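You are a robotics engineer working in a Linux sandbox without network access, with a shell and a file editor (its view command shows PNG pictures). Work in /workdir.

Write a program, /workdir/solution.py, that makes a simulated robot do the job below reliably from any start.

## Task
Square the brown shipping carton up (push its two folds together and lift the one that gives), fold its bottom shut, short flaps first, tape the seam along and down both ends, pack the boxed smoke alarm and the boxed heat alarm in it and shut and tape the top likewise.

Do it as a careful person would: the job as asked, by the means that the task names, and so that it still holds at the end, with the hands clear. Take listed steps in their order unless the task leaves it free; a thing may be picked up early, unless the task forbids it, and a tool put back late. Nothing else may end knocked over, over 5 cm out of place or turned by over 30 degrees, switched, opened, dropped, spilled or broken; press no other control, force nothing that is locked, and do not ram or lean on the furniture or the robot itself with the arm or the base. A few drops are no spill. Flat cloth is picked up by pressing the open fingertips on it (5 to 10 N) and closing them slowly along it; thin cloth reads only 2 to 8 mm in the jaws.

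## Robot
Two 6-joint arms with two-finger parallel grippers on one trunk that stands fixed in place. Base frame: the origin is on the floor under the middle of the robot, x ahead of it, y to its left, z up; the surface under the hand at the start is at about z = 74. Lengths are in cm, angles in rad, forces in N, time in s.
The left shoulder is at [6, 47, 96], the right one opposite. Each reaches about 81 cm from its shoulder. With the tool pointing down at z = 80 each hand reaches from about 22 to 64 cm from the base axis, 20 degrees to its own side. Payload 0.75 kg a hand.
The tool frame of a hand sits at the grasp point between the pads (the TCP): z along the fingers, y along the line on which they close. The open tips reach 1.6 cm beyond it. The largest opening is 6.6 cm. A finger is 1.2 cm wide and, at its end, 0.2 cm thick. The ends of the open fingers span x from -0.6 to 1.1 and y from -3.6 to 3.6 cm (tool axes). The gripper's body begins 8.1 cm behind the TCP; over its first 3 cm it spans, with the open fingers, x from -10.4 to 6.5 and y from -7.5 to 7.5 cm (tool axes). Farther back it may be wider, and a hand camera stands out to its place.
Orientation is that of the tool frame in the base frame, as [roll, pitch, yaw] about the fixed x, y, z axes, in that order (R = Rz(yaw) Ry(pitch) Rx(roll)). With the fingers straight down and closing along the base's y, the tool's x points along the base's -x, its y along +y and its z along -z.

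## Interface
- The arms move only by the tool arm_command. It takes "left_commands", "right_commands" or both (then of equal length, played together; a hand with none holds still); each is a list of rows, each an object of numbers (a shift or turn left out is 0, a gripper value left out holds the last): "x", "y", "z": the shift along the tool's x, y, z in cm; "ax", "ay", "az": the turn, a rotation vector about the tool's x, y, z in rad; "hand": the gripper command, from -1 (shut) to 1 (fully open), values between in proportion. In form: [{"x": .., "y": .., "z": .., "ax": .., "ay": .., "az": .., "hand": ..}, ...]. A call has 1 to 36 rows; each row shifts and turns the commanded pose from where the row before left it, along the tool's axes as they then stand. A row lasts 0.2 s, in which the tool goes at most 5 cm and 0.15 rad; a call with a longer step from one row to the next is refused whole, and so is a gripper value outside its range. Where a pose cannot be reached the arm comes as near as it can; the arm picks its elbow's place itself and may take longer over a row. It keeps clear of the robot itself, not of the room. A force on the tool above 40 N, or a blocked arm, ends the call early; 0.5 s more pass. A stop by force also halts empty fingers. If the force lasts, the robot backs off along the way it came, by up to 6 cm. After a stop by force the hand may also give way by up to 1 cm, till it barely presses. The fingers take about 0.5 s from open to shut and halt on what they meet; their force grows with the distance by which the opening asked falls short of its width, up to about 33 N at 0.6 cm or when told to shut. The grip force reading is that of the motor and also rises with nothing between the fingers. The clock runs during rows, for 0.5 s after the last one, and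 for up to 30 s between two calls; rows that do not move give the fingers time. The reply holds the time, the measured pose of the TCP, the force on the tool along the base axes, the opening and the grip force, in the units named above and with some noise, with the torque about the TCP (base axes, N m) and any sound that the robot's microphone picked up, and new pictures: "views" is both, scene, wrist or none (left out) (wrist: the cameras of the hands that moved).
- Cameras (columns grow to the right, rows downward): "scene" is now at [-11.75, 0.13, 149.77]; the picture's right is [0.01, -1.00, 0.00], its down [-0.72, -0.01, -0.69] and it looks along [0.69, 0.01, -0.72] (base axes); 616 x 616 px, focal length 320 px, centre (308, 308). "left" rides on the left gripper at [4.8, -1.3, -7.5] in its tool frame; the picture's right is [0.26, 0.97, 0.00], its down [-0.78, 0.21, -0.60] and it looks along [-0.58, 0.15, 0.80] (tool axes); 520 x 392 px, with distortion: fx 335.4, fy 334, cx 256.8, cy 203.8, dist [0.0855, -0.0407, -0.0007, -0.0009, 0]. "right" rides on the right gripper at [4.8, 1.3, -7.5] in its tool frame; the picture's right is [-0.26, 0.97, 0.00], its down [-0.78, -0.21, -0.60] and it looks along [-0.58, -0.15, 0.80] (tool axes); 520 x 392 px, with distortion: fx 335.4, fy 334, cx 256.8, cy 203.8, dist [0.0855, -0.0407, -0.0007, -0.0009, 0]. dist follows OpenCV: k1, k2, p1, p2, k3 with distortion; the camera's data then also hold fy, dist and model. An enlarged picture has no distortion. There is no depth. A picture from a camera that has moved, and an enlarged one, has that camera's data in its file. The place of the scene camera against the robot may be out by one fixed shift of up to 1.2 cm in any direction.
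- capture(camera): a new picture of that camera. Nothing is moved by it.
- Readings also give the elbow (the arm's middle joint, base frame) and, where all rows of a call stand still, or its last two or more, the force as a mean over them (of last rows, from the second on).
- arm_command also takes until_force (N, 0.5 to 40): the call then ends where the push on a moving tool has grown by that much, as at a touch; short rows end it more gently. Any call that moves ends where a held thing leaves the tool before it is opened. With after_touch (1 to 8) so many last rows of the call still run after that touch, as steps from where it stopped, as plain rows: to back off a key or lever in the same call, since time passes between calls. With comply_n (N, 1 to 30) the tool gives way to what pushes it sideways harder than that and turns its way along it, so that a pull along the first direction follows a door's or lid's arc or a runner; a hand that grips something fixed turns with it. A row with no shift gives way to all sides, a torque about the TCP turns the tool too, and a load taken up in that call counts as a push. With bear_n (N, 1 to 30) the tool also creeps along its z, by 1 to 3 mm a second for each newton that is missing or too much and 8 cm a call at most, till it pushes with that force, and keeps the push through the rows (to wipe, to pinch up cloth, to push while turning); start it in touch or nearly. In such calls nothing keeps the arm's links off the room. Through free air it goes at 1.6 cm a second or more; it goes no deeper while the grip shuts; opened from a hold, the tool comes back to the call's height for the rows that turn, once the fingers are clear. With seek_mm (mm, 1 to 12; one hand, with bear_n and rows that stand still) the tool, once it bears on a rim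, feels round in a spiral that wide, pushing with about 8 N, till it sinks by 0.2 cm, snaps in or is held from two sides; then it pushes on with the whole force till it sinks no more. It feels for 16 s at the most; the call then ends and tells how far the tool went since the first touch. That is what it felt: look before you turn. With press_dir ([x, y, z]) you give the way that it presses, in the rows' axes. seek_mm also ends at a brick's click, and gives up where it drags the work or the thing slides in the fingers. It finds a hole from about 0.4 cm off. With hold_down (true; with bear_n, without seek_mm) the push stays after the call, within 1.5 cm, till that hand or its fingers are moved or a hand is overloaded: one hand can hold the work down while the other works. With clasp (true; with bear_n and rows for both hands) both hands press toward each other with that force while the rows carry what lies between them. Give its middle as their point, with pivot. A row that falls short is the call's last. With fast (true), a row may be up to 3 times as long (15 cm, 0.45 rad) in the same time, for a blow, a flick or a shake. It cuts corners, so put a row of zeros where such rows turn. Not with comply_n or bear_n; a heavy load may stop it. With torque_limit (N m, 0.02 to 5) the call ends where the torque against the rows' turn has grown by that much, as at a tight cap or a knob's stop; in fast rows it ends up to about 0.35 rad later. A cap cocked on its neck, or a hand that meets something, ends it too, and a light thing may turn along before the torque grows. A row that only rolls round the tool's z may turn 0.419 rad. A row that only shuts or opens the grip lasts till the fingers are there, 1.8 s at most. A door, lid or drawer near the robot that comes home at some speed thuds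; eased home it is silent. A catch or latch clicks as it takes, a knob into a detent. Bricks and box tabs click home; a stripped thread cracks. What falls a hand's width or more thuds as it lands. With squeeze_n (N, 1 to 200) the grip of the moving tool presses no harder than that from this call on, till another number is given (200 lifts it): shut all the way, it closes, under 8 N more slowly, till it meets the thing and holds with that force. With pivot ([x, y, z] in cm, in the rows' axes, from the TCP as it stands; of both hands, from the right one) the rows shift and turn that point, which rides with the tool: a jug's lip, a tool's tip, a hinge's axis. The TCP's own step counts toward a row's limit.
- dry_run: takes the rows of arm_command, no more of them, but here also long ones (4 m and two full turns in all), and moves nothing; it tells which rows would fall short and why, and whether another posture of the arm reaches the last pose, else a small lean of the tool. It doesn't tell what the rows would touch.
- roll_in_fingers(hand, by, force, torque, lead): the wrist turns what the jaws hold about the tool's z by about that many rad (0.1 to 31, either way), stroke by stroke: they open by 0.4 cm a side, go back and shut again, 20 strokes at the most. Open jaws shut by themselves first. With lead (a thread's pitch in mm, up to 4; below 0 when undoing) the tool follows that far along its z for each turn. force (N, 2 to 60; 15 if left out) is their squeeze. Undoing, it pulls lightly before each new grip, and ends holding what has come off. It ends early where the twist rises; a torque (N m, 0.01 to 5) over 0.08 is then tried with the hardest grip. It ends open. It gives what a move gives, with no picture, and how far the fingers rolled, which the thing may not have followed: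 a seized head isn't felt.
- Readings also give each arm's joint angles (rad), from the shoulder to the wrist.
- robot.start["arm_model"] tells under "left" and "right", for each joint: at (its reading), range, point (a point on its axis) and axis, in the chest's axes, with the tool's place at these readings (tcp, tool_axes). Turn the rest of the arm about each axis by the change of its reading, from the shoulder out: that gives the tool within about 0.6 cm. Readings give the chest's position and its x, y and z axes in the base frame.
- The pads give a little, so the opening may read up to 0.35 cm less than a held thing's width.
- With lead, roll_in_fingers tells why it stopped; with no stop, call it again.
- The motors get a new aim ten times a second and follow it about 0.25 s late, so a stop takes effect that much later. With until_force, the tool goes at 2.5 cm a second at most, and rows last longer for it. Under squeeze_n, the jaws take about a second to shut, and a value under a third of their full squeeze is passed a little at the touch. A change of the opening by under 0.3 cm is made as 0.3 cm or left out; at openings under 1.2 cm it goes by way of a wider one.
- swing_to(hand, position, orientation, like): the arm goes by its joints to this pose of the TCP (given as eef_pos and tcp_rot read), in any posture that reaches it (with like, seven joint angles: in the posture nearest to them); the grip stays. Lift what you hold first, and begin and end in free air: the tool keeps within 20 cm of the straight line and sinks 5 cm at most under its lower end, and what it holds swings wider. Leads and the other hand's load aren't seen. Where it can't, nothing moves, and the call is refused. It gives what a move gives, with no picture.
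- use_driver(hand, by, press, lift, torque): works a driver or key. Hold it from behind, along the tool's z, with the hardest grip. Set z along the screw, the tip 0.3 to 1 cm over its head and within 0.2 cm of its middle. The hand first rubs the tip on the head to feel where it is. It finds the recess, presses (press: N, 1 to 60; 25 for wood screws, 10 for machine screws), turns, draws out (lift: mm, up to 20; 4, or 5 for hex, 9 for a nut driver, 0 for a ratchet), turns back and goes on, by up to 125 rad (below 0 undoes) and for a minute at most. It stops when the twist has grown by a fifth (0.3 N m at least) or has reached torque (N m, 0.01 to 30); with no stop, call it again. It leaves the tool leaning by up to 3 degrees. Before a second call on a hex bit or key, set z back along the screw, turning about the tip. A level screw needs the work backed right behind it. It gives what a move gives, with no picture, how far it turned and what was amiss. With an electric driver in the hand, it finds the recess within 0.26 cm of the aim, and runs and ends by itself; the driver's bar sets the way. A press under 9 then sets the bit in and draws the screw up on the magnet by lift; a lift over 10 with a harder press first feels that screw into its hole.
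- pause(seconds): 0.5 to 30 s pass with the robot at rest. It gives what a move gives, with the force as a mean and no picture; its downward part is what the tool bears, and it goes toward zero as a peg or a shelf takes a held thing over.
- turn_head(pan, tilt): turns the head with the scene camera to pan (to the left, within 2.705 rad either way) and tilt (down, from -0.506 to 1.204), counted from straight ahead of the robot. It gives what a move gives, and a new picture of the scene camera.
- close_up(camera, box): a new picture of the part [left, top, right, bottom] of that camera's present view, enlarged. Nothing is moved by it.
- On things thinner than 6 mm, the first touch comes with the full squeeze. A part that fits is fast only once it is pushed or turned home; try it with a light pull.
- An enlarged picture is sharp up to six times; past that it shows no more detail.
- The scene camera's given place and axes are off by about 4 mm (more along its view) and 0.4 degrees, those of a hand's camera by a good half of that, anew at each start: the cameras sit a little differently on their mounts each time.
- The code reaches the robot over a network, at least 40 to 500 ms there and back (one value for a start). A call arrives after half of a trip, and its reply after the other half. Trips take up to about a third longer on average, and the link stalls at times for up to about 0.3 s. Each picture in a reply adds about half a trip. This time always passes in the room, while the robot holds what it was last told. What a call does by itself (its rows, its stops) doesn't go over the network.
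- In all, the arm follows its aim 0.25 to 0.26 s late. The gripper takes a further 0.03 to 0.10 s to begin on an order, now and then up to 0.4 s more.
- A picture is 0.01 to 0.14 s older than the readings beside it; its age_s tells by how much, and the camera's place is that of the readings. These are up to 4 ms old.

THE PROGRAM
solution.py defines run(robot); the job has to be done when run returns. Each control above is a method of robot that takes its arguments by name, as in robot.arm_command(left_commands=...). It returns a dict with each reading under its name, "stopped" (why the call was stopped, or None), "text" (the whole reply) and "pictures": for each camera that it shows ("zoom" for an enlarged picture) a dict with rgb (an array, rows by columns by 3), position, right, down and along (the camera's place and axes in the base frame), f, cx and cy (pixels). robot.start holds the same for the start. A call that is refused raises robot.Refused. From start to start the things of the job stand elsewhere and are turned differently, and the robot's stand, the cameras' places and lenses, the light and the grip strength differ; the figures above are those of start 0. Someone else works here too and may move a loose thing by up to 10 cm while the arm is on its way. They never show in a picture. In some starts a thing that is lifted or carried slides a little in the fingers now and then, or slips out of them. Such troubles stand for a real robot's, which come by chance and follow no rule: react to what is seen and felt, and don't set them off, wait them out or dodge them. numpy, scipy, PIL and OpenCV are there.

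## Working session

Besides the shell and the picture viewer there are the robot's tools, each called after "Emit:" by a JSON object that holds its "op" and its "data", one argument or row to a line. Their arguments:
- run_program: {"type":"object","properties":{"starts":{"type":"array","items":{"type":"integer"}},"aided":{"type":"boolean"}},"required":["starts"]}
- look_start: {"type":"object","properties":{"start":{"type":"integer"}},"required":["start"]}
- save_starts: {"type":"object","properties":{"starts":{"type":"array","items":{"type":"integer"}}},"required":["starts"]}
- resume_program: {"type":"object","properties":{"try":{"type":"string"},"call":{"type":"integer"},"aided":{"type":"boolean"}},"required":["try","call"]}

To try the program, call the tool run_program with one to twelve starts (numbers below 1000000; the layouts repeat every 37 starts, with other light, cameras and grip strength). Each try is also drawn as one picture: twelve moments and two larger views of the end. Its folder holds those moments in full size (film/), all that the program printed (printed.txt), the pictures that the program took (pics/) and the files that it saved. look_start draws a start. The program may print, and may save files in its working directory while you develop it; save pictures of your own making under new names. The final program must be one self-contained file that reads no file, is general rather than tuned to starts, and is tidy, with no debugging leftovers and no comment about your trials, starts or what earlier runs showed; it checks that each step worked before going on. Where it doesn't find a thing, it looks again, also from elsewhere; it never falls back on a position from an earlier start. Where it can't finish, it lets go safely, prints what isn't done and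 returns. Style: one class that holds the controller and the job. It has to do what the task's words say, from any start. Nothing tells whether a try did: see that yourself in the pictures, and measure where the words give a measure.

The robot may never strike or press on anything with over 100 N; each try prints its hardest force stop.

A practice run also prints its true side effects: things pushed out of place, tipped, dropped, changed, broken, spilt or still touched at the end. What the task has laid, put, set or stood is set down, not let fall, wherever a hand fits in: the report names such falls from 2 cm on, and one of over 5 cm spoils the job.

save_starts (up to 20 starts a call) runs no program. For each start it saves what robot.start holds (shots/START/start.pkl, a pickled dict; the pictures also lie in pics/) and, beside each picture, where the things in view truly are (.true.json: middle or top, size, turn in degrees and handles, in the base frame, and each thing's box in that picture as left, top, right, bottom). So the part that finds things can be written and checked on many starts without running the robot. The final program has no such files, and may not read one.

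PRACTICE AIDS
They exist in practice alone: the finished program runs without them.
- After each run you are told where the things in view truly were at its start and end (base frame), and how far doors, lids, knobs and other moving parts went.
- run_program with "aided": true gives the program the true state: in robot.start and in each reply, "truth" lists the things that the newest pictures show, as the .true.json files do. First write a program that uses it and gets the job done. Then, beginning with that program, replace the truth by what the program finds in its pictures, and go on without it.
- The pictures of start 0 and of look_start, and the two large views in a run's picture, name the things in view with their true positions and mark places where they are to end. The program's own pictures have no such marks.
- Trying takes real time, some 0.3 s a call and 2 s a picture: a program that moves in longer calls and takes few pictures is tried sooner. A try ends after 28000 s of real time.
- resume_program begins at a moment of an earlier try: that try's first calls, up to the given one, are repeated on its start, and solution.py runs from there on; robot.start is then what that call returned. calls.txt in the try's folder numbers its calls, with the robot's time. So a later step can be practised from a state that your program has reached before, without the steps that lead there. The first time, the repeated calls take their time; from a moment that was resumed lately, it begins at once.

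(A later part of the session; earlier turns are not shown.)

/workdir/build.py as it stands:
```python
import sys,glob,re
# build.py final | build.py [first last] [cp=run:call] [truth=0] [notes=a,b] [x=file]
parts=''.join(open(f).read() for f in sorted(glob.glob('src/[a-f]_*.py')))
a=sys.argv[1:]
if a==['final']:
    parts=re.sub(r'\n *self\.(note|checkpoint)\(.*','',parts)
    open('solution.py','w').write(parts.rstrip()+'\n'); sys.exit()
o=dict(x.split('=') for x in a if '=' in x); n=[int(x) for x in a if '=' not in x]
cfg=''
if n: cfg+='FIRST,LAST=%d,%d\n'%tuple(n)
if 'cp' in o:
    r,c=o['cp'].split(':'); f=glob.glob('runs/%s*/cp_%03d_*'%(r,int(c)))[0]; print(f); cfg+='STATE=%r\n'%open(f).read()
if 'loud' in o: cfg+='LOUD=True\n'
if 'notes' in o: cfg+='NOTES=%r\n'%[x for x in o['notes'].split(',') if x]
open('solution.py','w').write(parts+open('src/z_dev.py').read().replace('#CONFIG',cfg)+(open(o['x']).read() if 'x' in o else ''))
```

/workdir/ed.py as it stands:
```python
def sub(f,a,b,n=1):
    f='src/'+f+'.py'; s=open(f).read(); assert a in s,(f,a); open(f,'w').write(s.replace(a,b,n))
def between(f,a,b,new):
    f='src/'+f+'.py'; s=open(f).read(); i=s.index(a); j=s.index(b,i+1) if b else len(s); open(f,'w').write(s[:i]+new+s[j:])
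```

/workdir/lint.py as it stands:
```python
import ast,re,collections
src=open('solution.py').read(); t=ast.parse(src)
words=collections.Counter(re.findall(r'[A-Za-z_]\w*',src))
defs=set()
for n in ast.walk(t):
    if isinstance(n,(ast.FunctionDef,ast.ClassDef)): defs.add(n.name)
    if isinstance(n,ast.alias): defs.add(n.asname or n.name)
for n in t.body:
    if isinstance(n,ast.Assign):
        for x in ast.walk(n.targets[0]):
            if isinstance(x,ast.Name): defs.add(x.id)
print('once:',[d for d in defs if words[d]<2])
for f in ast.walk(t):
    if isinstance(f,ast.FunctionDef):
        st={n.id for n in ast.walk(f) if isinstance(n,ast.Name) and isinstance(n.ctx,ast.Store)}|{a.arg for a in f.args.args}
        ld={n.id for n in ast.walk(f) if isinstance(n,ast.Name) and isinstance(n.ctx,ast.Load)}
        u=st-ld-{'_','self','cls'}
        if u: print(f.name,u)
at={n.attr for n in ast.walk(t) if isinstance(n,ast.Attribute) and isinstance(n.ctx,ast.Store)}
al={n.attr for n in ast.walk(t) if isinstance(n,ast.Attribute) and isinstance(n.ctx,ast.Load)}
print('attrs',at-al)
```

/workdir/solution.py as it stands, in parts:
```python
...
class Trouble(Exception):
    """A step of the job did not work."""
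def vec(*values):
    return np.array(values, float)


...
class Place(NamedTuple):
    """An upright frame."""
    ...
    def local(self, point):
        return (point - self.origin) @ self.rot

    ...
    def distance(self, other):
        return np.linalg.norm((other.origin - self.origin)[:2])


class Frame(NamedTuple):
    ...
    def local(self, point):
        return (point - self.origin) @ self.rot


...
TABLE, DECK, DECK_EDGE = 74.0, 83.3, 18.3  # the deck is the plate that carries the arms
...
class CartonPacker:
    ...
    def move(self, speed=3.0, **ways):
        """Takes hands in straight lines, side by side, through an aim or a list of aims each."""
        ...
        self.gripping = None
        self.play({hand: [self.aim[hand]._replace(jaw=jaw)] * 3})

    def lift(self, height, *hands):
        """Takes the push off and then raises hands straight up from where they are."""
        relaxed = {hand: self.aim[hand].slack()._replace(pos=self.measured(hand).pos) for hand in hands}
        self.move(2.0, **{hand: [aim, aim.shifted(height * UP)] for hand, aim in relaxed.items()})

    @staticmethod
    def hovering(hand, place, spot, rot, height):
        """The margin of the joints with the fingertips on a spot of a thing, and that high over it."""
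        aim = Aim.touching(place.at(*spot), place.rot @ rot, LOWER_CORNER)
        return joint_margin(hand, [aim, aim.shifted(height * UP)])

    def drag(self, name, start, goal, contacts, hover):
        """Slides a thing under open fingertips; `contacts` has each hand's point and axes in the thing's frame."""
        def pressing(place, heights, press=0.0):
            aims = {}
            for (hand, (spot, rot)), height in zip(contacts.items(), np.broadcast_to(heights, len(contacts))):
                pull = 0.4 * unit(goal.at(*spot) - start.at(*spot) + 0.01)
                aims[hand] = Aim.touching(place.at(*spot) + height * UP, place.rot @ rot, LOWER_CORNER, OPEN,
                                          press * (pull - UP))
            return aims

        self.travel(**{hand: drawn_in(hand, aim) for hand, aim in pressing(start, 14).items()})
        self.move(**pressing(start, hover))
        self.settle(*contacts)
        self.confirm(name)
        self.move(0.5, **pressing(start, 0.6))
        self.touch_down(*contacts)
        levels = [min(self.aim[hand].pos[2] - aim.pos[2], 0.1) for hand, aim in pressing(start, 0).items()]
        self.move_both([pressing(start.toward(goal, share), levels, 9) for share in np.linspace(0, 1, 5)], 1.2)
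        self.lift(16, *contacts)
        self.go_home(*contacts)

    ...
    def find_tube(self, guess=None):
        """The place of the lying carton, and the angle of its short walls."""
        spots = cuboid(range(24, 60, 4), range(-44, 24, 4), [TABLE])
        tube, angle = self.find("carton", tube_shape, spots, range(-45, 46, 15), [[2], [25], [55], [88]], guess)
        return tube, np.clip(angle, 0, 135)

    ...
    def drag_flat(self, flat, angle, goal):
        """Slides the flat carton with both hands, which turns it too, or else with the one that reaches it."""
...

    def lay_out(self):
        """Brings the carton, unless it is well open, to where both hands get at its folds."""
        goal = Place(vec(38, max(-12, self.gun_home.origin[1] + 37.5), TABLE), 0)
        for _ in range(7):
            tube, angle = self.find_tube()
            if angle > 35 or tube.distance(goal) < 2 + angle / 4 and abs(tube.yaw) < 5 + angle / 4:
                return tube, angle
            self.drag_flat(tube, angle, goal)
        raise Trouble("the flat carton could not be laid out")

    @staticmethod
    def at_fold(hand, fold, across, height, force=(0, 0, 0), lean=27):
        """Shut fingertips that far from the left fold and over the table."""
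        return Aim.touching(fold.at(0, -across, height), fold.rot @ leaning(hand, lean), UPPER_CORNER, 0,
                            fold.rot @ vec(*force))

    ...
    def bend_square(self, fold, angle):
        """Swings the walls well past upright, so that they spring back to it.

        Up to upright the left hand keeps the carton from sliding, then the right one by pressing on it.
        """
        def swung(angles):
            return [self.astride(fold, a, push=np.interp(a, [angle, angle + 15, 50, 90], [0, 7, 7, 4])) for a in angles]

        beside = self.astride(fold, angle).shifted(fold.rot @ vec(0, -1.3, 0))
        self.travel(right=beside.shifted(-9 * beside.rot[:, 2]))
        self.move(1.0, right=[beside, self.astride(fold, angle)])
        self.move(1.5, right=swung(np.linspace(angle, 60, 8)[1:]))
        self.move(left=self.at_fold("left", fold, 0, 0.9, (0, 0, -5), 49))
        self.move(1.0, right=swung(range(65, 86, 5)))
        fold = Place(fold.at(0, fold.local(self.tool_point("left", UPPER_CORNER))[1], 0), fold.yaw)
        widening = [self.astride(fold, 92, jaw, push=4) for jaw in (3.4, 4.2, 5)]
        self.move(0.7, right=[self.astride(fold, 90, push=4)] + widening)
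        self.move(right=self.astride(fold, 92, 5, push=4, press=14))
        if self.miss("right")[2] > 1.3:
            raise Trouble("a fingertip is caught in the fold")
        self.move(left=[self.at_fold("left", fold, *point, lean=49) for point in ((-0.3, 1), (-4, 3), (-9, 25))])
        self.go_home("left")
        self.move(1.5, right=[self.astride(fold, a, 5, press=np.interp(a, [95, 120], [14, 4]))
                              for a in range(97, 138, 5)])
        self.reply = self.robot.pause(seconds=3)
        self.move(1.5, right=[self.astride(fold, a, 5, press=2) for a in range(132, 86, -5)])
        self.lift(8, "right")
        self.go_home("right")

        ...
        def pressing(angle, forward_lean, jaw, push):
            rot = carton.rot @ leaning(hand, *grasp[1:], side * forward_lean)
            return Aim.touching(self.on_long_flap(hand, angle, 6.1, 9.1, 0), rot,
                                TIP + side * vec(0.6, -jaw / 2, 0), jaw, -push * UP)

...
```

```bash
cd /workdir && cat > e40.py <<'EOF'
from ed import *
between('e_job','    def lay_out(self):','    @staticmethod\n    def at_fold','''    def lay_out(self):
        """Brings the carton, unless it is square, to where both hands find table beside its folds."""
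        goal = Place(vec(38, max(-12, self.gun_home.origin[1] + 37.5), TABLE), 0)
        for _ in range(7):
            tube, angle = self.find_tube()
            handy = angle > 35 or tube.distance(goal) < 2 + angle / 4 and abs(tube.yaw) < 5 + angle / 4
            if angle >= 75 or handy and goal.local(tube.origin)[1] < 5:
                return tube, angle
            self.drag_flat(tube, angle, goal)
        raise Trouble("the flat carton could not be laid out")

''')
sub('e_job','''        self.move(left=[self.at_fold("left", fold, *point, lean=49) for point in ((-0.3, 1), (-4, 3), (-9, 25))])
''','''        self.move(0.6, left=[self.at_fold("left", fold, *point, lean=49) for point in ((-0.3, 1), (-1.8, 1.8))])
        self.move(left=[self.at_fold("left", fold, *point, lean=49) for point in ((-4, 3), (-9, 25))])
''')
import glob
f=[g[4:-3] for g in glob.glob('src/[a-f]_*.py') if 'pressing(start, 14)' in open(g).read()][0]
sub(f,'pressing(start, 14).items()','pressing(start, max(hover + 4, 14)).items()')
EOF
python3 e40.py && python3 - <<'EOF'
s=open('/workdir/build.py').read()
s=s.replace("    open('solution.py','w').write(parts.rstrip()","    parts=parts.replace('except Trouble as trouble:\\n                if not tries_left','except Trouble:\\n                if not tries_left')\n    open('solution.py','w').write(parts.rstrip()")
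open('/workdir/build.py','w').write(s)
EOF
python3 build.py 2 4 cp=197_start251:75 notes=bend,bent
```

```text
runs/197_start251/cp_075_2_squaring_the_carton_up.b64
```

Emit:
{"op": "resume_program", "data": {
  "try": "196_start251",
  "call": 149,
  "aided": true
}}

```text
start 251: the program ran to its end; ended at 418 s after 108 calls; force stops 1, the hardest at 40 N; side effects: sh smoke is still touched; sh heat is still touched; picture: runs/201_start251/film.png
truly, at the start (base frame, cm): brown shipping carton middle [48.2, -25.0, 74.2], turned -99.0 degrees; boxed smoke alarm middle [38.9, -0.7, 79.2], turned -50.0 degrees; brown shipping carton inside top [42.6, -24.1, 82.8], turned -99.0 degrees; boxed heat alarm middle [51.5, -4.9, 79.2], turned 87.0 degrees; brown shipping carton left bottom flap middle [38.7, -19.9, 74.9], turned to 0.0 degrees (shut 90.0, open 0.0); brown shipping carton front bottom flap middle [37.7, -23.3, 74.2], turned to 0.0 degrees (shut 90.0, open 0.0); brown shipping carton back bottom flap middle [34.9, -40.0, 75.2], turned to 0.0 degrees (shut 90.0, open 0.0); brown shipping carton left wall middle [48.8, -21.5, 74.9], turned to 2.0 degrees (shut 90.0, open 0.0); brown shipping carton back wall middle [45.4, -41.8, 75.2], turned to 178.0 degrees (shut 90.0, open 0.0); brown shipping carton left top flap middle [58.9, -23.2, 74.9], turned to 0.0 degrees (shut 90.0, open 0.0); brown shipping carton front top flap middle [58.7, -26.8, 74.2], turned to 0.0 degrees (shut 90.0, open 0.0); brown shipping carton back top flap middle [55.9, -43.5, 75.2], turned to 0.0 degrees (shut 90.0, open 0.0)
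truly, at the end (base frame, cm): brown shipping carton middle [28.7, -5.2, 88.9], turned -92.0 degrees; boxed smoke alarm middle [-6.5, -3.1, 88.5], turned -92.0 degrees; boxed heat alarm middle [6.7, -2.5, 88.5], turned 90.0 degrees; brown shipping carton right bottom flap middle [37.1, -13.3, 95.0], turned to 87.5 degrees (shut 90.0, open 0.0); brown shipping carton right wall middle [37.0, -17.6, 88.9], turned to 90.1 degrees (shut 90.0, open 0.0); brown shipping carton front bottom flap middle [32.0, -5.3, 97.9], turned to 51.4 degrees (shut 90.0, open 0.0); brown shipping carton back bottom flap middle [42.8, -5.6, 98.1], turned to 48.3 degrees (shut 90.0, open 0.0); brown shipping carton right top flap middle [37.0, -17.6, 78.7], turned to -0.0 degrees (shut 90.0, open 0.0); brown shipping carton left wall middle [37.7, 6.7, 88.9], turned to 90.1 degrees (shut 90.0, open 0.0); brown shipping carton left bottom flap middle [37.6, 2.4, 95.0], turned to 87.3 degrees (shut 90.0, open 0.0); brown shipping carton back wall middle [46.0, -5.7, 88.9], turned to 89.9 degrees (shut 90.0, open 0.0)
truly, parts that move: brown shipping carton left bottom flap turns from 90 (shut) to 0 (open) degrees: 0 at the start, 0 to 101.8 on the way, 87.3 at the end; brown shipping carton front bottom flap turns from 90 (shut) to 0 (open) degrees: 0 at the start, -3.1 to 90.3 on the way, 51.4 at the end; brown shipping carton back bottom flap turns from 90 (shut) to 0 (open) degrees: 0 at the start, -4.2 to 90.1 on the way, 48.3 at the end; brown shipping carton left wall turns from 90 (shut) to 0 (open) degrees: 2 at the start, 2 to 135 on the way, 90.1 at the end; brown shipping carton back wall turns from 90 (shut) to 0 (open) degrees: 178 at the start, 45 to 178 on the way, 89.9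 at the end; brown shipping carton left top flap turns from 90 (shut) to 0 (open) degrees: 0 at the start, 0 to 0 on the way, 0 at the end; brown shipping carton front top flap turns from 90 (shut) to 0 (open) degrees: 0 at the start, 0 to 2.3 on the way, 1.7 at the end; brown shipping carton back top flap turns from 90 (shut) to 0 (open) degrees: 0 at the start, -1.5 to 1.7 on the way, 0.1 at the end
183 end  | (37.4 -5.5 88.9|-2) wall 90 B 87 88 51 48 T - -0 - -
```

```bash
cd /workdir && cp final_195.py solution.py; grep -v -E 'q down|q arrival' runs/201_start251/log.txt | cut -c1-200
```

```text
== 75 t=220 2 squaring the carton up
77 seen carton (37.2 -2.2 74.0|5) 0.88 36.80  ERR 0.57 0.46 0.3 |  [35.4 11.2 79.9] [36.9 -7.4 85.2] wall 39 B 0 0 - 0 T - - - -
81 still (37.2 -2.2 74.0|5) (37.2 -1.9 74.0|5) 662.00 663.30 0.77  
92 seen carton (38.1 -11.3 74.0|-1) 0.95 0.90  ERR 0.49 0.10 1.3 |  wall - B - 0 - 0 T - -0 - -
97 still (38.1 -11.3 74.0|-1) (38.0 -11.3 74.0|-1) 685.78 686.26 0.95  
103 q approach -0.04  
105 q pushed 0.52 0.12 0.53 0.97  
107 swung [  0.1  -32.19  14.55]  
109 seen carton (38.4 -10.1 74.0|-2) 0.89 58.01  
112 seen carton (38.1 -9.9 74.0|0) 0.92 14.90  ERR 0.69 0.22 2.3 |  [37.8  2.3 77.1] [ 37.3 -17.8  79.6] wall 17 B -0 0 0 0 T 0 -0 0 0
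115 bend in [ 1.27 -2.59 -0.26]  |  [38.1  2.6 76.5] [ 38.3 -17.8  78.1] wall 12 B -0 0 0 0 T 0 -0 0 0
117 bend 60 [0.12 0.61 0.63] [0.87 0.24 0.52]  |  [38.1  8.1 82.7] [37.5 -7.  90.7] wall 71 B -0 0 0 0 T 0 -0 0 0
120 bend 85 [-0.48  0.63  0.03] [0.92 0.59 1.05]  |  [37.9 11.5 83.6] [37.  -0.6 92.1] wall 91 B -0 0 0 0 T 0 -0 0 0
122 bend open [ 1.19 -1.35 -0.37] [0.9  0.22 1.06]  |  [37.8 12.5 83.5] [37.8  1.5 91.8] wall 100 B -0 0 1 0 T 0 -0 0 0
124 bend pressed [ 1.41 -1.39 -0.6 ] [0.9  0.22 1.05]  |  [37.8 12.4 83.6] [38.1  1.5 91.8] wall 101 B -0 0 1 0 T 0 -0 0 0
128 bend alone [-0.32  0.03 -1.13]  |  [36.6 12.8 82.5] [36.6  3.  90.9] wall 106 B -0 0 1 0 T 0 -0 0 0
130 bent [-0.11 -0.   -0.04]  |  [36.6 20.3 80.2] [36.6 14.2 86.5] wall 135 B -0 0 1 0 T 0 -0 0 0
135 seen carton (36.5 -6.9 74.0|1) 0.87 90.00  ERR 0.10 -0.26 -0.3 |  [36.1 13.8 82.9] [36.3  1.3 91.5] wall 88 B -0 0 - 0 T 0 - - -
== 135 t=314 3 standing the carton bottom up
137 seen carton (36.6 -6.1 74.0|1) 0.87 87.24  
140 still (36.6 -6.1 74.0|1) (36.6 -6.1 74.0|1) 693.99 694.09 0.87  
144 still (36.6 -6.1 74.0|1) (36.6 -6.1 74.0|1) 691.48 691.59 0.86  
146 clasped  
== 149 t=347 4 folding the bottom shut
150 seen carton (37.9 -5.0 94.8|-1) 0.91 3.20  ERR 0.43 0.23 0.4 | (37.5 -5.2 88.9|-1) wall 90 B -0 0 1 0 T - -0 - -
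154 still (37.9 -5.0 94.8|-1) (37.9 -5.0 94.8|-1) 828.88 828.95 0.92  
155 short  
158 released  
160 wedge [ 4.35  4.85 -1.08]  
165 pinched [0.24]  
166 long creased  
167 long [-1.13  8.6   3.08]  
170 long shut [-1.73  9.1   1.31]  
175 pinched [0.25]  
176 long creased  
177 long [ 0.96 -9.02  2.92]  
179 long shut [ 1.79 -8.96  0.73]  
182 seen carton (37.9 -5.4 94.8|-1) 0.90 76.50  ERR 0.58 0.04 0.3 | (37.4 -5.5 88.9|-2) wall 90 B 87 88 51 48 T - -0 - -
182 folded 76.50  
== 182 t=418 5 end
183 end  | (37.4 -5.5 88.9|-2) wall 90 B 87 88 51 48 T - -0 - -
```

```bash
cd /workdir && python3 build.py final && python3 lint.py; awk 'length>120' solution.py | wc -l; diff final_195.py solution.py; cp solution.py final_202.py; rm -rf src_202; cp -r src src_202; python3 - <<'EOF'
import glob,os,cv2,numpy as np
ims=[]
for s in (256,259):
    fs=sorted(glob.glob('runs/196_start%d/pics/*.png'%s)); num=[int(os.path.basename(f)[:3]) for f in fs]
    t=[i for i in range(1,len(fs)-3) if num[i]-num[i-1]>=22 and num[i]>230]
    print(s,[(num[i-1],num[i]) for i in t])
    big=[i for i in range(1,len(fs)-3) if num[i]-num[i-1]>=33 and num[i]>230]
    row=[]
    for i in big[:4]:
        j=i+1 if 'zoom' in fs[i+1] else i
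        im=cv2.resize(cv2.imread(fs[j]),(400,400),interpolation=cv2.INTER_AREA); im=(255*(im/255.)**0.6).astype(np.uint8)
        cv2.putText(im,'%d %d'%(s,num[j]),(3,14),0,0.5,(0,255,255),1); row.append(im)
    while len(row)<4: row.append(row[0]*0)
    ims.append(np.hstack(row))
cv2.imwrite('m.png',np.vstack(ims))
EOF
```

```text
once: []
tube_shape {'eye'}
carton_shape {'eye'}
attrs set()
0
708c708
<         self.travel(**{hand: drawn_in(hand, aim) for hand, aim in pressing(start, 14).items()})
---
>         self.travel(**{hand: drawn_in(hand, aim) for hand, aim in pressing(start, max(hover + 4, 14)).items()})
810c810
<             except Trouble as trouble:
---
>             except Trouble:
1163c1163
<         """Brings the carton, unless it is well open, to where both hands get at its folds."""
---
>         """Brings the carton, unless it is square, to where both hands find table beside its folds."""
1167c1167,1168
<             if angle > 35 or tube.distance(goal) < 2 + angle / 4 and abs(tube.yaw) < 5 + angle / 4:
---
>             handy = angle > 35 or tube.distance(goal) < 2 + angle / 4 and abs(tube.yaw) < 5 + angle / 4
>             if angle >= 75 or handy and goal.local(tube.origin)[1] < 5:
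1257c1258,1259
<         self.move(left=[self.at_fold("left", fold, *point, lean=49) for point in ((-0.3, 1), (-4, 3), (-9, 25))])
---
>         self.move(0.6, left=[self.at_fold("left", fold, *point, lean=49) for point in ((-0.3, 1), (-1.8, 1.8))])
>         self.move(left=[self.at_fold("left", fold, *point, lean=49) for point in ((-4, 3), (-9, 25))])
256 [(242, 291), (406, 434), (468, 518), (545, 592)]
259 [(242, 301), (417, 447), (481, 521), (619, 665)]
```

View /workdir/m.png

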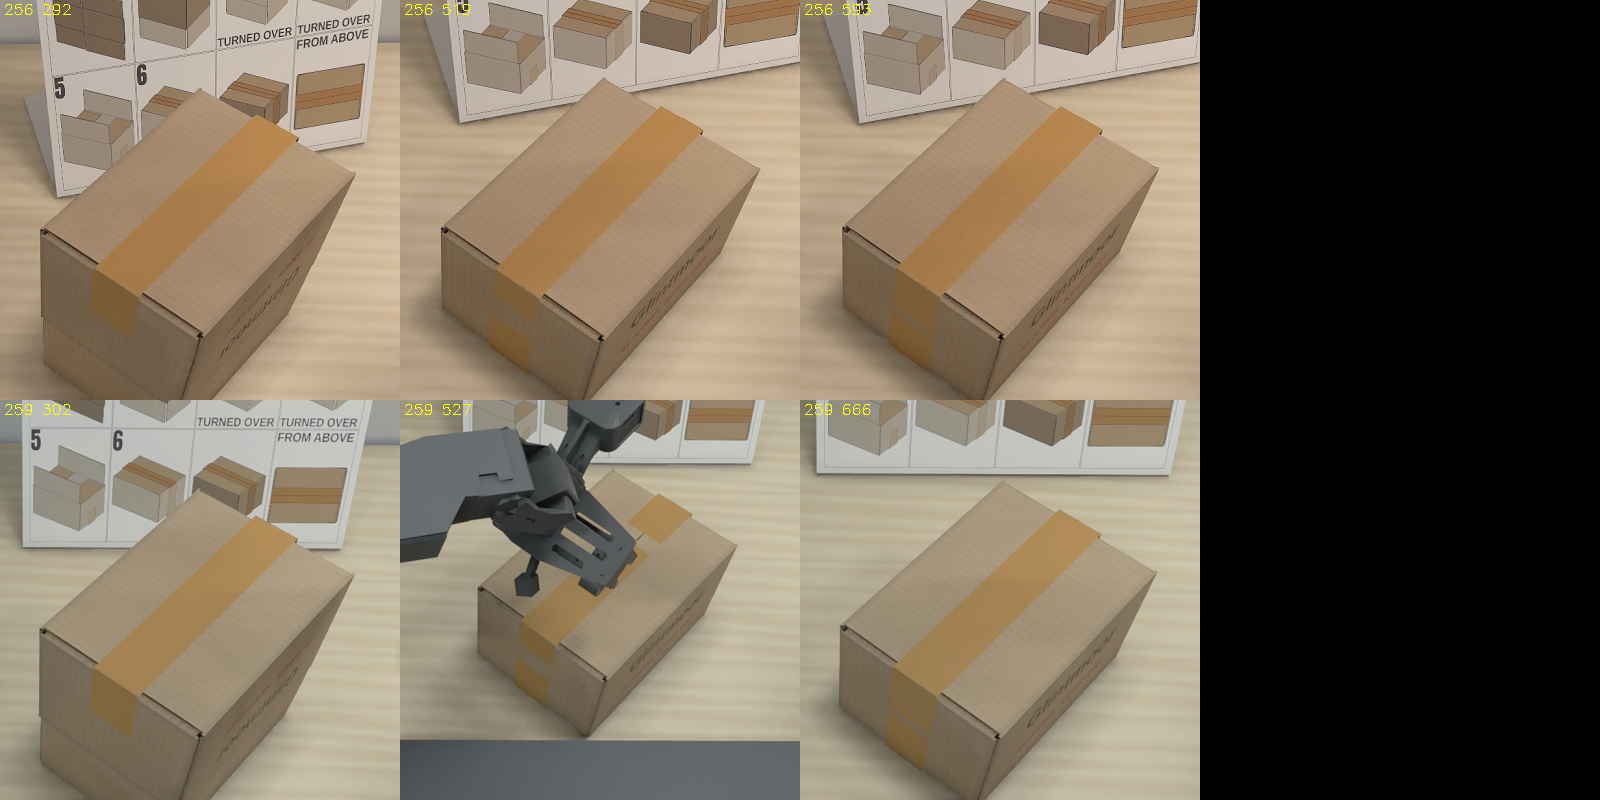

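Emit:
{"op": "run_program", "data": {
  "starts": [261,262,263,264,265,266,267,268,269,270,271,272]
}}

```text
start 261: the program ran to its end; ended at 820 s after 465 calls; force stops 0; side effects: none; picture: runs/202_start261/film.png
truly, at the start (base frame, cm): brown shipping carton middle [41.0, -12.9, 74.2], turned -94.0 degrees; boxed smoke alarm middle [37.1, 12.1, 79.2], turned 104.0 degrees; brown shipping carton inside top [35.3, -12.4, 82.8], turned -94.0 degrees; boxed heat alarm middle [48.4, 7.0, 79.2], turned 112.0 degrees; brown shipping carton back bottom flap middle [29.1, -29.0, 75.2], turned to 0.0 degrees (shut 90.0, open 0.0); brown shipping carton front bottom flap middle [30.4, -12.1, 74.2], turned to 0.0 degrees (shut 90.0, open 0.0); brown shipping carton left bottom flap middle [31.0, -8.6, 74.9], turned to 0.0 degrees (shut 90.0, open 0.0); brown shipping carton back wall middle [39.7, -29.8, 75.2], turned to 178.0 degrees (shut 90.0, open 0.0); brown shipping carton left wall middle [41.2, -9.4, 74.9], turned to 2.0 degrees (shut 90.0, open 0.0); brown shipping carton left top flap middle [51.5, -10.1, 74.9], turned to 0.0 degrees (shut 90.0, open 0.0); brown shipping carton back top flap middle [50.3, -30.6, 75.2], turned to 0.0 degrees (shut 90.0, open 0.0); brown shipping carton front top flap middle [51.6, -13.6, 74.2], turned to 0.0 degrees (shut 90.0, open 0.0)
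truly, at the end (base frame, cm): brown shipping carton middle [43.0, -8.2, 80.5], turned -42.0 degrees; brown shipping carton back top flap middle [34.4, -18.0, 86.8], turned to 90.2 degrees (shut 90.0, open 0.0); brown shipping carton right top flap middle [43.1, -20.0, 86.4], turned to 90.0 degrees (shut 90.0, open 0.0); brown shipping carton back wall middle [31.5, -21.2, 80.5], turned to 90.2 degrees (shut 90.0, open 0.0); brown shipping carton front top flap middle [40.2, -11.5, 86.8], turned to 90.3 degrees (shut 90.0, open 0.0); brown shipping carton right wall middle [46.3, -22.9, 80.5], turned to 89.8 degrees (shut 90.0, open 0.0); brown shipping carton left top flap middle [31.4, -9.5, 86.4], turned to 90.0 degrees (shut 90.0, open 0.0)
truly, parts that move: brown shipping carton back bottom flap turns from 90 (shut) to 0 (open) degrees: 0 at the start, -7.9 to 90.3 on the way, 90 at the end; brown shipping carton front bottom flap turns from 90 (shut) to 0 (open) degrees: 0 at the start, -2.8 to 90.3 on the way, 90 at the end; brown shipping carton left bottom flap turns from 90 (shut) to 0 (open) degrees: 0 at the start, 0 to 100.9 on the way, 89.7 at the end; brown shipping carton back wall turns from 90 (shut) to 0 (open) degrees: 178 at the start, 45 to 178 on the way, 90.2 at the end; brown shipping carton left wall turns from 90 (shut) to 0 (open) degrees: 2 at the start, 2 to 135 on the way, 89.8 at the end; brown shipping carton left top flap turns from 90 (shut) to 0 (open) degrees: 0 at the start, 0 to 97.9 on the way, 90 at the end; brown shipping carton back top flap turns from 90 (shut) to 0 (open) degrees: 0 at the start, -8 to 90.3 on the way, 90.2 at the end; brown shipping carton front top flap turns from 90 (shut) to 0 (open) degrees: 0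 at the start, -10.3 to 90.3 on the way, 90.3 at the end

start 262: the program ran to its end; ended at 875 s after 485 calls; force stops 0; side effects: none; picture: runs/202_start262/film.png
truly, at the start (base frame, cm): brown shipping carton middle [39.5, -11.6, 74.2], turned -80.0 degrees; boxed smoke alarm middle [28.8, 9.6, 79.2], turned -124.0 degrees; brown shipping carton inside top [33.9, -12.7, 82.8], turned -80.0 degrees; boxed heat alarm middle [42.1, 13.9, 79.2], turned -58.0 degrees; brown shipping carton left bottom flap middle [28.8, -10.0, 74.9], turned to 0.0 degrees (shut 90.0, open 0.0); brown shipping carton front bottom flap middle [29.1, -13.6, 74.2], turned to 0.0 degrees (shut 90.0, open 0.0); brown shipping carton left wall middle [38.9, -8.2, 74.9], turned to 2.0 degrees (shut 90.0, open 0.0); brown shipping carton back bottom flap middle [32.2, -30.3, 75.2], turned to 0.0 degrees (shut 90.0, open 0.0); brown shipping carton back wall middle [42.6, -28.3, 75.2], turned to 178.0 degrees (shut 90.0, open 0.0); brown shipping carton left top flap middle [49.0, -6.3, 74.9], turned to 0.0 degrees (shut 90.0, open 0.0); brown shipping carton front top flap middle [50.0, -9.7, 74.2], turned to 0.0 degrees (shut 90.0, open 0.0); brown shipping carton back top flap middle [53.1, -26.4, 75.2], turned to 0.0 degrees (shut 90.0, open 0.0); carton leaflet middle [69.8, -7.0, 87.3], turned -77.0 degrees
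truly, at the end (base frame, cm): brown shipping carton middle [43.4, -8.4, 80.5], turned -44.0 degrees; boxed smoke alarm middle [41.7, -18.2, 79.9], turned 135.0 degrees; boxed heat alarm middle [33.7, -10.4, 79.9], turned -45.0 degrees; brown shipping carton back top flap middle [34.4, -17.9, 86.8], turned to 90.1 degrees (shut 90.0, open 0.0); brown shipping carton right top flap middle [43.1, -20.1, 86.4], turned to 90.0 degrees (shut 90.0, open 0.0); brown shipping carton back wall middle [31.4, -21.0, 80.5], turned to 90.4 degrees (shut 90.0, open 0.0); brown shipping carton right wall middle [46.2, -23.1, 80.5], turned to 89.6 degrees (shut 90.0, open 0.0); brown shipping carton front top flap middle [40.4, -11.5, 86.8], turned to 90.3 degrees (shut 90.0, open 0.0); brown shipping carton left top flap middle [31.7, -9.2, 86.4], turned to 90.0 degrees (shut 90.0, open 0.0); red tape gun middle [43.1, -54.1, 76.9], turned 4.0 degrees
truly, parts that move: brown shipping carton left bottom flap turns from 90 (shut) to 0 (open) degrees: 0 at the start, 0 to 102.6 on the way, 89.7 at the end; brown shipping carton front bottom flap turns from 90 (shut) to 0 (open) degrees: 0 at the start, -3.7 to 90.3 on the way, 90 at the end; brown shipping carton left wall turns from 90 (shut) to 0 (open) degrees: 2 at the start, 2 to 135 on the way, 89.6 at the end; brown shipping carton back bottom flap turns from 90 (shut) to 0 (open) degrees: 0 at the start, -3.9 to 90.3 on the way, 90 at the end; brown shipping carton back wall turns from 90 (shut) to 0 (open) degrees: 178 at the start, 45 to 178 on the way, 90.4 at the end; brown shipping carton left top flap turns from 90 (shut) to 0 (open) degrees: 0 at the start, 0 to 97.9 on the way, 90 at the end; brown shipping carton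 front top flap turns from 90 (shut) to 0 (open) degrees: 0 at the start, -8.6 to 90.3 on the way, 90.3 at the end; brown shipping carton back top flap turns from 90 (shut) to 0 (open) degrees: 0 at the start, -6.3 to 90.3 on the way, 90.1 at the end

start 263: the program ran to its end; ended at 985 s after 470 calls; force stops 0; side effects: none; picture: runs/202_start263/film.png
truly, at the start (base frame, cm): brown shipping carton middle [44.0, -15.5, 74.2], turned -90.0 degrees; boxed smoke alarm middle [33.6, 9.0, 79.2], turned 22.0 degrees; brown shipping carton inside top [38.3, -15.5, 82.8], turned -90.0 degrees; boxed heat alarm middle [51.7, 17.3, 79.2], turned 48.0 degrees; brown shipping carton left bottom flap middle [33.8, -12.0, 74.9], turned to 0.0 degrees (shut 90.0, open 0.0); brown shipping carton left wall middle [44.0, -12.0, 74.9], turned to 2.0 degrees (shut 90.0, open 0.0); brown shipping carton front bottom flap middle [33.4, -15.5, 74.2], turned to 0.0 degrees (shut 90.0, open 0.0); brown shipping carton left top flap middle [54.2, -12.0, 74.9], turned to 0.0 degrees (shut 90.0, open 0.0); brown shipping carton back bottom flap middle [33.4, -32.5, 75.2], turned to 0.0 degrees (shut 90.0, open 0.0); brown shipping carton front top flap middle [54.6, -15.5, 74.2], turned to 0.0 degrees (shut 90.0, open 0.0); brown shipping carton back wall middle [44.0, -32.5, 75.2], turned to 178.0 degrees (shut 90.0, open 0.0)
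truly, at the end (base frame, cm): brown shipping carton middle [43.5, -8.0, 80.5], turned -43.0 degrees; boxed smoke alarm middle [41.7, -17.6, 79.9], turned -40.0 degrees; boxed heat alarm middle [33.3, -9.9, 79.9], turned 139.0 degrees; brown shipping carton back top flap middle [34.6, -17.5, 86.8], turned to 90.1 degrees (shut 90.0, open 0.0); brown shipping carton right top flap middle [43.2, -19.7, 86.4], turned to 90.0 degrees (shut 90.0, open 0.0); brown shipping carton back wall middle [31.6, -20.7, 80.5], turned to 90.4 degrees (shut 90.0, open 0.0); brown shipping carton right wall middle [46.4, -22.7, 80.5], turned to 89.6 degrees (shut 90.0, open 0.0); brown shipping carton front top flap middle [40.5, -11.1, 86.8], turned to 90.3 degrees (shut 90.0, open 0.0); brown shipping carton left top flap middle [31.8, -8.9, 86.4], turned to 90.0 degrees (shut 90.0, open 0.0); red tape gun middle [48.1, -59.0, 76.9], turned 7.0 degrees
truly, parts that move: brown shipping carton left bottom flap turns from 90 (shut) to 0 (open) degrees: 0 at the start, 0 to 104.5 on the way, 89.7 at the end; brown shipping carton left wall turns from 90 (shut) to 0 (open) degrees: 2 at the start, 2 to 135 on the way, 89.6 at the end; brown shipping carton front bottom flap turns from 90 (shut) to 0 (open) degrees: 0 at the start, -2.9 to 90.3 on the way, 90 at the end; brown shipping carton left top flap turns from 90 (shut) to 0 (open) degrees: 0 at the start, 0 to 97.9 on the way, 90 at the end; brown shipping carton back bottom flap turns from 90 (shut) to 0 (open) degrees: 0 at the start, -3.5 to 90.3 on the way, 90 at the end; brown shipping carton front top flap turns from 90 (shut) to 0 (open) degrees: 0 at the start, -5.4 to 90.3 on the way, 90.3 at the end; brown shipping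 carton back wall turns from 90 (shut) to 0 (open) degrees: 178 at the start, 45 to 178 on the way, 90.4 at the end; brown shipping carton back top flap turns from 90 (shut) to 0 (open) degrees: 0 at the start, -7.5 to 90.3 on the way, 90.1 at the end

start 264: the program ran to its end; ended at 1057 s after 551 calls; force stops 0; side effects: none; picture: runs/202_start264/film.png
truly, at the start (base frame, cm): boxed smoke alarm middle [30.8, 4.6, 79.2], turned 70.0 degrees; brown shipping carton inside top [29.3, -26.7, 82.8], turned -62.0 degrees; boxed heat alarm middle [48.6, 4.5, 79.2], turned 162.0 degrees; brown shipping carton back bottom flap middle [32.9, -44.0, 75.2], turned to 0.0 degrees (shut 90.0, open 0.0); brown shipping carton front bottom flap middle [25.0, -29.0, 74.2], turned to 0.0 degrees (shut 90.0, open 0.0); brown shipping carton back wall middle [42.3, -39.0, 75.2], turned to 178.0 degrees (shut 90.0, open 0.0); brown shipping carton left bottom flap middle [23.6, -25.7, 74.9], turned to 0.0 degrees (shut 90.0, open 0.0); brown shipping carton left wall middle [32.7, -20.9, 74.9], turned to 2.0 degrees (shut 90.0, open 0.0); brown shipping carton left top flap middle [41.7, -16.1, 74.9], turned to 0.0 degrees (shut 90.0, open 0.0); brown shipping carton back top flap middle [51.7, -34.0, 75.2], turned to -0.0 degrees (shut 90.0, open 0.0); brown shipping carton front top flap middle [43.7, -19.0, 74.2], turned to 0.0 degrees (shut 90.0, open 0.0); red tape gun middle [42.4, -63.8, 76.9], turned 5.0 degrees
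truly, at the end (base frame, cm): brown shipping carton middle [43.4, -8.3, 80.5], turned -43.0 degrees; boxed smoke alarm middle [41.5, -18.1, 79.9], turned -44.0 degrees; boxed heat alarm middle [33.3, -10.4, 79.9], turned -42.0 degrees; brown shipping carton back top flap middle [34.5, -17.9, 86.8], turned to 90.2 degrees (shut 90.0, open 0.0); brown shipping carton right top flap middle [43.2, -20.1, 86.4], turned to 90.0 degrees (shut 90.0, open 0.0); brown shipping carton back wall middle [31.6, -21.1, 80.5], turned to 90.4 degrees (shut 90.0, open 0.0); brown shipping carton right wall middle [46.4, -23.0, 80.5], turned to 89.6 degrees (shut 90.0, open 0.0); brown shipping carton front top flap middle [40.4, -11.5, 86.8], turned to 90.3 degrees (shut 90.0, open 0.0); brown shipping carton left top flap middle [31.7, -9.3, 86.4], turned to 90.0 degrees (shut 90.0, open 0.0); red tape gun middle [43.2, -63.5, 76.9], turned 4.0 degrees
truly, parts that move: brown shipping carton back bottom flap turns from 90 (shut) to 0 (open) degrees: 0 at the start, -4.4 to 90.3 on the way, 90 at the end; brown shipping carton front bottom flap turns from 90 (shut) to 0 (open) degrees: 0 at the start, -2 to 90.3 on the way, 90 at the end; brown shipping carton back wall turns from 90 (shut) to 0 (open) degrees: 178 at the start, 45 to 178 on the way, 90.4 at the end; brown shipping carton left bottom flap turns from 90 (shut) to 0 (open) degrees: 0 at the start, 0 to 104.6 on the way, 89.7 at the end; brown shipping carton left wall turns from 90 (shut) to 0 (open) degrees: 2 at the start, 2 to 135 on the way, 89.6 at the end; brown shipping carton left top flap turns from 90 (shut) to 0 (open) degrees: 0 at the start, 0 to 97.9 on the way, 90 at the end; brown shipping carton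 back top flap turns from 90 (shut) to 0 (open) degrees: -0 at the start, -6.7 to 90.3 on the way, 90.2 at the end; brown shipping carton front top flap turns from 90 (shut) to 0 (open) degrees: 0 at the start, -9.5 to 90.3 on the way, 90.3 at the end

start 265: the program ran to its end; ended at 1044 s after 468 calls; force stops 0; side effects: none; picture: runs/202_start265/film.png
truly, at the start (base frame, cm): brown shipping carton middle [36.6, -9.8, 74.2], turned -82.0 degrees; boxed smoke alarm middle [34.6, 13.0, 79.2], turned -4.0 degrees; brown shipping carton inside top [30.9, -10.6, 82.8], turned -82.0 degrees; boxed heat alarm middle [49.8, 16.8, 79.2], turned -153.0 degrees; brown shipping carton front bottom flap middle [26.0, -11.3, 74.2], turned to 0.0 degrees (shut 90.0, open 0.0); brown shipping carton left bottom flap middle [25.9, -7.8, 74.9], turned to 0.0 degrees (shut 90.0, open 0.0); brown shipping carton left wall middle [36.1, -6.4, 74.9], turned to 2.0 degrees (shut 90.0, open 0.0); brown shipping carton back bottom flap middle [28.4, -28.2, 75.2], turned to 0.0 degrees (shut 90.0, open 0.0); brown shipping carton back wall middle [39.0, -26.7, 75.2], turned to 178.0 degrees (shut 90.0, open 0.0); brown shipping carton left top flap middle [46.2, -4.9, 74.9], turned to 0.0 degrees (shut 90.0, open 0.0); brown shipping carton front top flap middle [47.1, -8.3, 74.2], turned to 0.0 degrees (shut 90.0, open 0.0); brown shipping carton back top flap middle [49.5, -25.1, 75.2], turned to 0.0 degrees (shut 90.0, open 0.0); carton leaflet middle [65.9, -23.1, 87.3], turned -88.0 degrees
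truly, at the end (base frame, cm): brown shipping carton middle [42.7, -7.9, 80.5], turned -40.0 degrees; boxed smoke alarm middle [41.0, -18.0, 79.9], turned -39.0 degrees; boxed heat alarm middle [32.0, -10.2, 79.9], turned -39.0 degrees; brown shipping carton back top flap middle [34.3, -17.9, 86.8], turned to 90.1 degrees (shut 90.0, open 0.0); brown shipping carton right top flap middle [43.1, -19.6, 86.4], turned to 90.0 degrees (shut 90.0, open 0.0); brown shipping carton back wall middle [31.5, -21.2, 80.5], turned to 90.1 degrees (shut 90.0, open 0.0); brown shipping carton right wall middle [46.4, -22.4, 80.5], turned to 89.9 degrees (shut 90.0, open 0.0); brown shipping carton front top flap middle [39.9, -11.2, 86.8], turned to 90.3 degrees (shut 90.0, open 0.0); brown shipping carton left top flap middle [31.1, -9.5, 86.4], turned to 90.0 degrees (shut 90.0, open 0.0); red tape gun middle [43.3, -54.0, 76.9], turned 5.0 degrees
truly, parts that move: brown shipping carton front bottom flap turns from 90 (shut) to 0 (open) degrees: 0 at the start, -7.1 to 90.3 on the way, 90 at the end; brown shipping carton left bottom flap turns from 90 (shut) to 0 (open) degrees: 0 at the start, 0 to 97.9 on the way, 89.7 at the end; brown shipping carton left wall turns from 90 (shut) to 0 (open) degrees: 2 at the start, 2 to 135 on the way, 89.9 at the end; brown shipping carton back bottom flap turns from 90 (shut) to 0 (open) degrees: 0 at the start, -3.2 to 90.3 on the way, 90 at the end; brown shipping carton back wall turns from 90 (shut) to 0 (open) degrees: 178 at the start, 45 to 178 on the way, 90.1 at the end; brown shipping carton left top flap turns from 90 (shut) to 0 (open) degrees: 0 at the start, 0 to 97.7 on the way, 90 at the end; brown shipping carton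 front top flap turns from 90 (shut) to 0 (open) degrees: 0 at the start, -7.9 to 90.3 on the way, 90.3 at the end; brown shipping carton back top flap turns from 90 (shut) to 0 (open) degrees: 0 at the start, -9.2 to 90.3 on the way, 90.1 at the end

start 266: the program ran to its end; ended at 1150 s after 519 calls; force stops 0; side effects: none; picture: runs/202_start266/film.png
truly, at the start (base frame, cm): brown shipping carton middle [46.4, -9.3, 74.2], turned -88.0 degrees; boxed smoke alarm middle [32.0, 12.8, 79.2], turned -106.0 degrees; brown shipping carton inside top [40.7, -9.5, 82.8], turned -88.0 degrees; boxed heat alarm middle [59.5, 14.0, 79.2], turned -62.0 degrees; brown shipping carton front bottom flap middle [35.8, -9.7, 74.2], turned to 0.0 degrees (shut 90.0, open 0.0); brown shipping carton left bottom flap middle [36.0, -6.2, 74.9], turned to 0.0 degrees (shut 90.0, open 0.0); brown shipping carton back bottom flap middle [36.5, -26.7, 75.2], turned to 0.0 degrees (shut 90.0, open 0.0); brown shipping carton left wall middle [46.3, -5.8, 74.9], turned to 2.0 degrees (shut 90.0, open 0.0); brown shipping carton back wall middle [47.1, -26.3, 75.2], turned to 178.0 degrees (shut 90.0, open 0.0); brown shipping carton left top flap middle [56.5, -5.4, 74.9], turned to 0.0 degrees (shut 90.0, open 0.0); brown shipping carton front top flap middle [57.0, -8.9, 74.2], turned to 0.0 degrees (shut 90.0, open 0.0); brown shipping carton back top flap middle [57.7, -25.9, 75.2], turned to 0.0 degrees (shut 90.0, open 0.0)
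truly, at the end (base frame, cm): brown shipping carton middle [43.1, -8.3, 80.5], turned -43.0 degrees; brown shipping carton back top flap middle [34.3, -18.0, 86.8], turned to 90.1 degrees (shut 90.0, open 0.0); brown shipping carton right top flap middle [43.0, -20.1, 86.4], turned to 90.0 degrees (shut 90.0, open 0.0); brown shipping carton back wall middle [31.4, -21.1, 80.5], turned to 90.5 degrees (shut 90.0, open 0.0); brown shipping carton right wall middle [46.2, -23.0, 80.5], turned to 89.5 degrees (shut 90.0, open 0.0); brown shipping carton front top flap middle [40.2, -11.5, 86.8], turned to 90.3 degrees (shut 90.0, open 0.0); brown shipping carton left top flap middle [31.5, -9.4, 86.4], turned to 90.0 degrees (shut 90.0, open 0.0); red tape gun middle [48.9, -48.8, 76.9], turned 5.0 degrees
truly, parts that move: brown shipping carton front bottom flap turns from 90 (shut) to 0 (open) degrees: 0 at the start, -2.8 to 90.3 on the way, 90 at the end; brown shipping carton left bottom flap turns from 90 (shut) to 0 (open) degrees: 0 at the start, 0 to 102.7 on the way, 89.7 at the end; brown shipping carton back bottom flap turns from 90 (shut) to 0 (open) degrees: 0 at the start, -4.5 to 90.3 on the way, 90 at the end; brown shipping carton left wall turns from 90 (shut) to 0 (open) degrees: 2 at the start, 2 to 135 on the way, 89.5 at the end; brown shipping carton back wall turns from 90 (shut) to 0 (open) degrees: 178 at the start, 45 to 178 on the way, 90.5 at the end; brown shipping carton left top flap turns from 90 (shut) to 0 (open) degrees: 0 at the start, 0 to 97.9 on the way, 90 at the end; brown shipping carton front top flap turns from 90 (shut) to 0 (open) degrees: 0 at the start, -7.4 to 90.3 on the way, 90.3 at the end; brown shipping carton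 back top flap turns from 90 (shut) to 0 (open) degrees: 0 at the start, -6.6 to 90.3 on the way, 90.1 at the end

start 267: the program ran to its end; ended at 823 s after 476 calls; force stops 0; side effects: none; picture: runs/202_start267/film.png
truly, at the start (base frame, cm): brown shipping carton middle [43.1, -10.9, 74.2], turned -87.0 degrees; boxed smoke alarm middle [37.8, 15.8, 79.2], turned 49.0 degrees; brown shipping carton inside top [37.4, -11.1, 82.8], turned -87.0 degrees; boxed heat alarm middle [59.3, 13.3, 79.2], turned 152.0 degrees; brown shipping carton left bottom flap middle [32.7, -7.9, 74.9], turned to 0.0 degrees (shut 90.0, open 0.0); brown shipping carton front bottom flap middle [32.5, -11.4, 74.2], turned to 0.0 degrees (shut 90.0, open 0.0); brown shipping carton left wall middle [42.9, -7.4, 74.9], turned to 2.0 degrees (shut 90.0, open 0.0); brown shipping carton back bottom flap middle [33.4, -28.4, 75.2], turned to 0.0 degrees (shut 90.0, open 0.0); brown shipping carton back wall middle [44.0, -27.8, 75.2], turned to 178.0 degrees (shut 90.0, open 0.0); brown shipping carton left top flap middle [53.2, -6.8, 74.9], turned to 0.0 degrees (shut 90.0, open 0.0); brown shipping carton front top flap middle [53.7, -10.3, 74.2], turned to 0.0 degrees (shut 90.0, open 0.0)
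truly, at the end (base frame, cm): brown shipping carton middle [43.0, -7.9, 80.5], turned -41.0 degrees; brown shipping carton back top flap middle [34.4, -17.7, 86.8], turned to 90.1 degrees (shut 90.0, open 0.0); brown shipping carton right top flap middle [43.1, -19.6, 86.4], turned to 90.0 degrees (shut 90.0, open 0.0); brown shipping carton back wall middle [31.5, -20.9, 80.5], turned to 90.1 degrees (shut 90.0, open 0.0); brown shipping carton right wall middle [46.4, -22.4, 80.5], turned to 89.9 degrees (shut 90.0, open 0.0); brown shipping carton front top flap middle [40.1, -11.1, 86.8], turned to 90.3 degrees (shut 90.0, open 0.0); brown shipping carton left top flap middle [31.3, -9.2, 86.4], turned to 90.0 degrees (shut 90.0, open 0.0); red tape gun middle [43.0, -53.7, 76.9], turned 6.0 degrees
truly, parts that move: brown shipping carton left bottom flap turns from 90 (shut) to 0 (open) degrees: 0 at the start, 0 to 102.6 on the way, 89.7 at the end; brown shipping carton front bottom flap turns from 90 (shut) to 0 (open) degrees: 0 at the start, -5.7 to 90.3 on the way, 90 at the end; brown shipping carton left wall turns from 90 (shut) to 0 (open) degrees: 2 at the start, 2 to 135 on the way, 89.9 at the end; brown shipping carton back bottom flap turns from 90 (shut) to 0 (open) degrees: 0 at the start, -3.3 to 90.3 on the way, 90 at the end; brown shipping carton back wall turns from 90 (shut) to 0 (open) degrees: 178 at the start, 45 to 178 on the way, 90.1 at the end; brown shipping carton left top flap turns from 90 (shut) to 0 (open) degrees: 0 at the start, 0 to 97.9 on the way, 90 at the end; brown shipping carton front top flap turns from 90 (shut) to 0 (open) degrees: 0 at the start, -7.5 to 90.3 on the way, 90.3 at the end; brown shipping carton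 back top flap turns from 90 (shut) to 0 (open) degrees: 0 at the start, -8.5 to 90.3 on the way, 90.1 at the end

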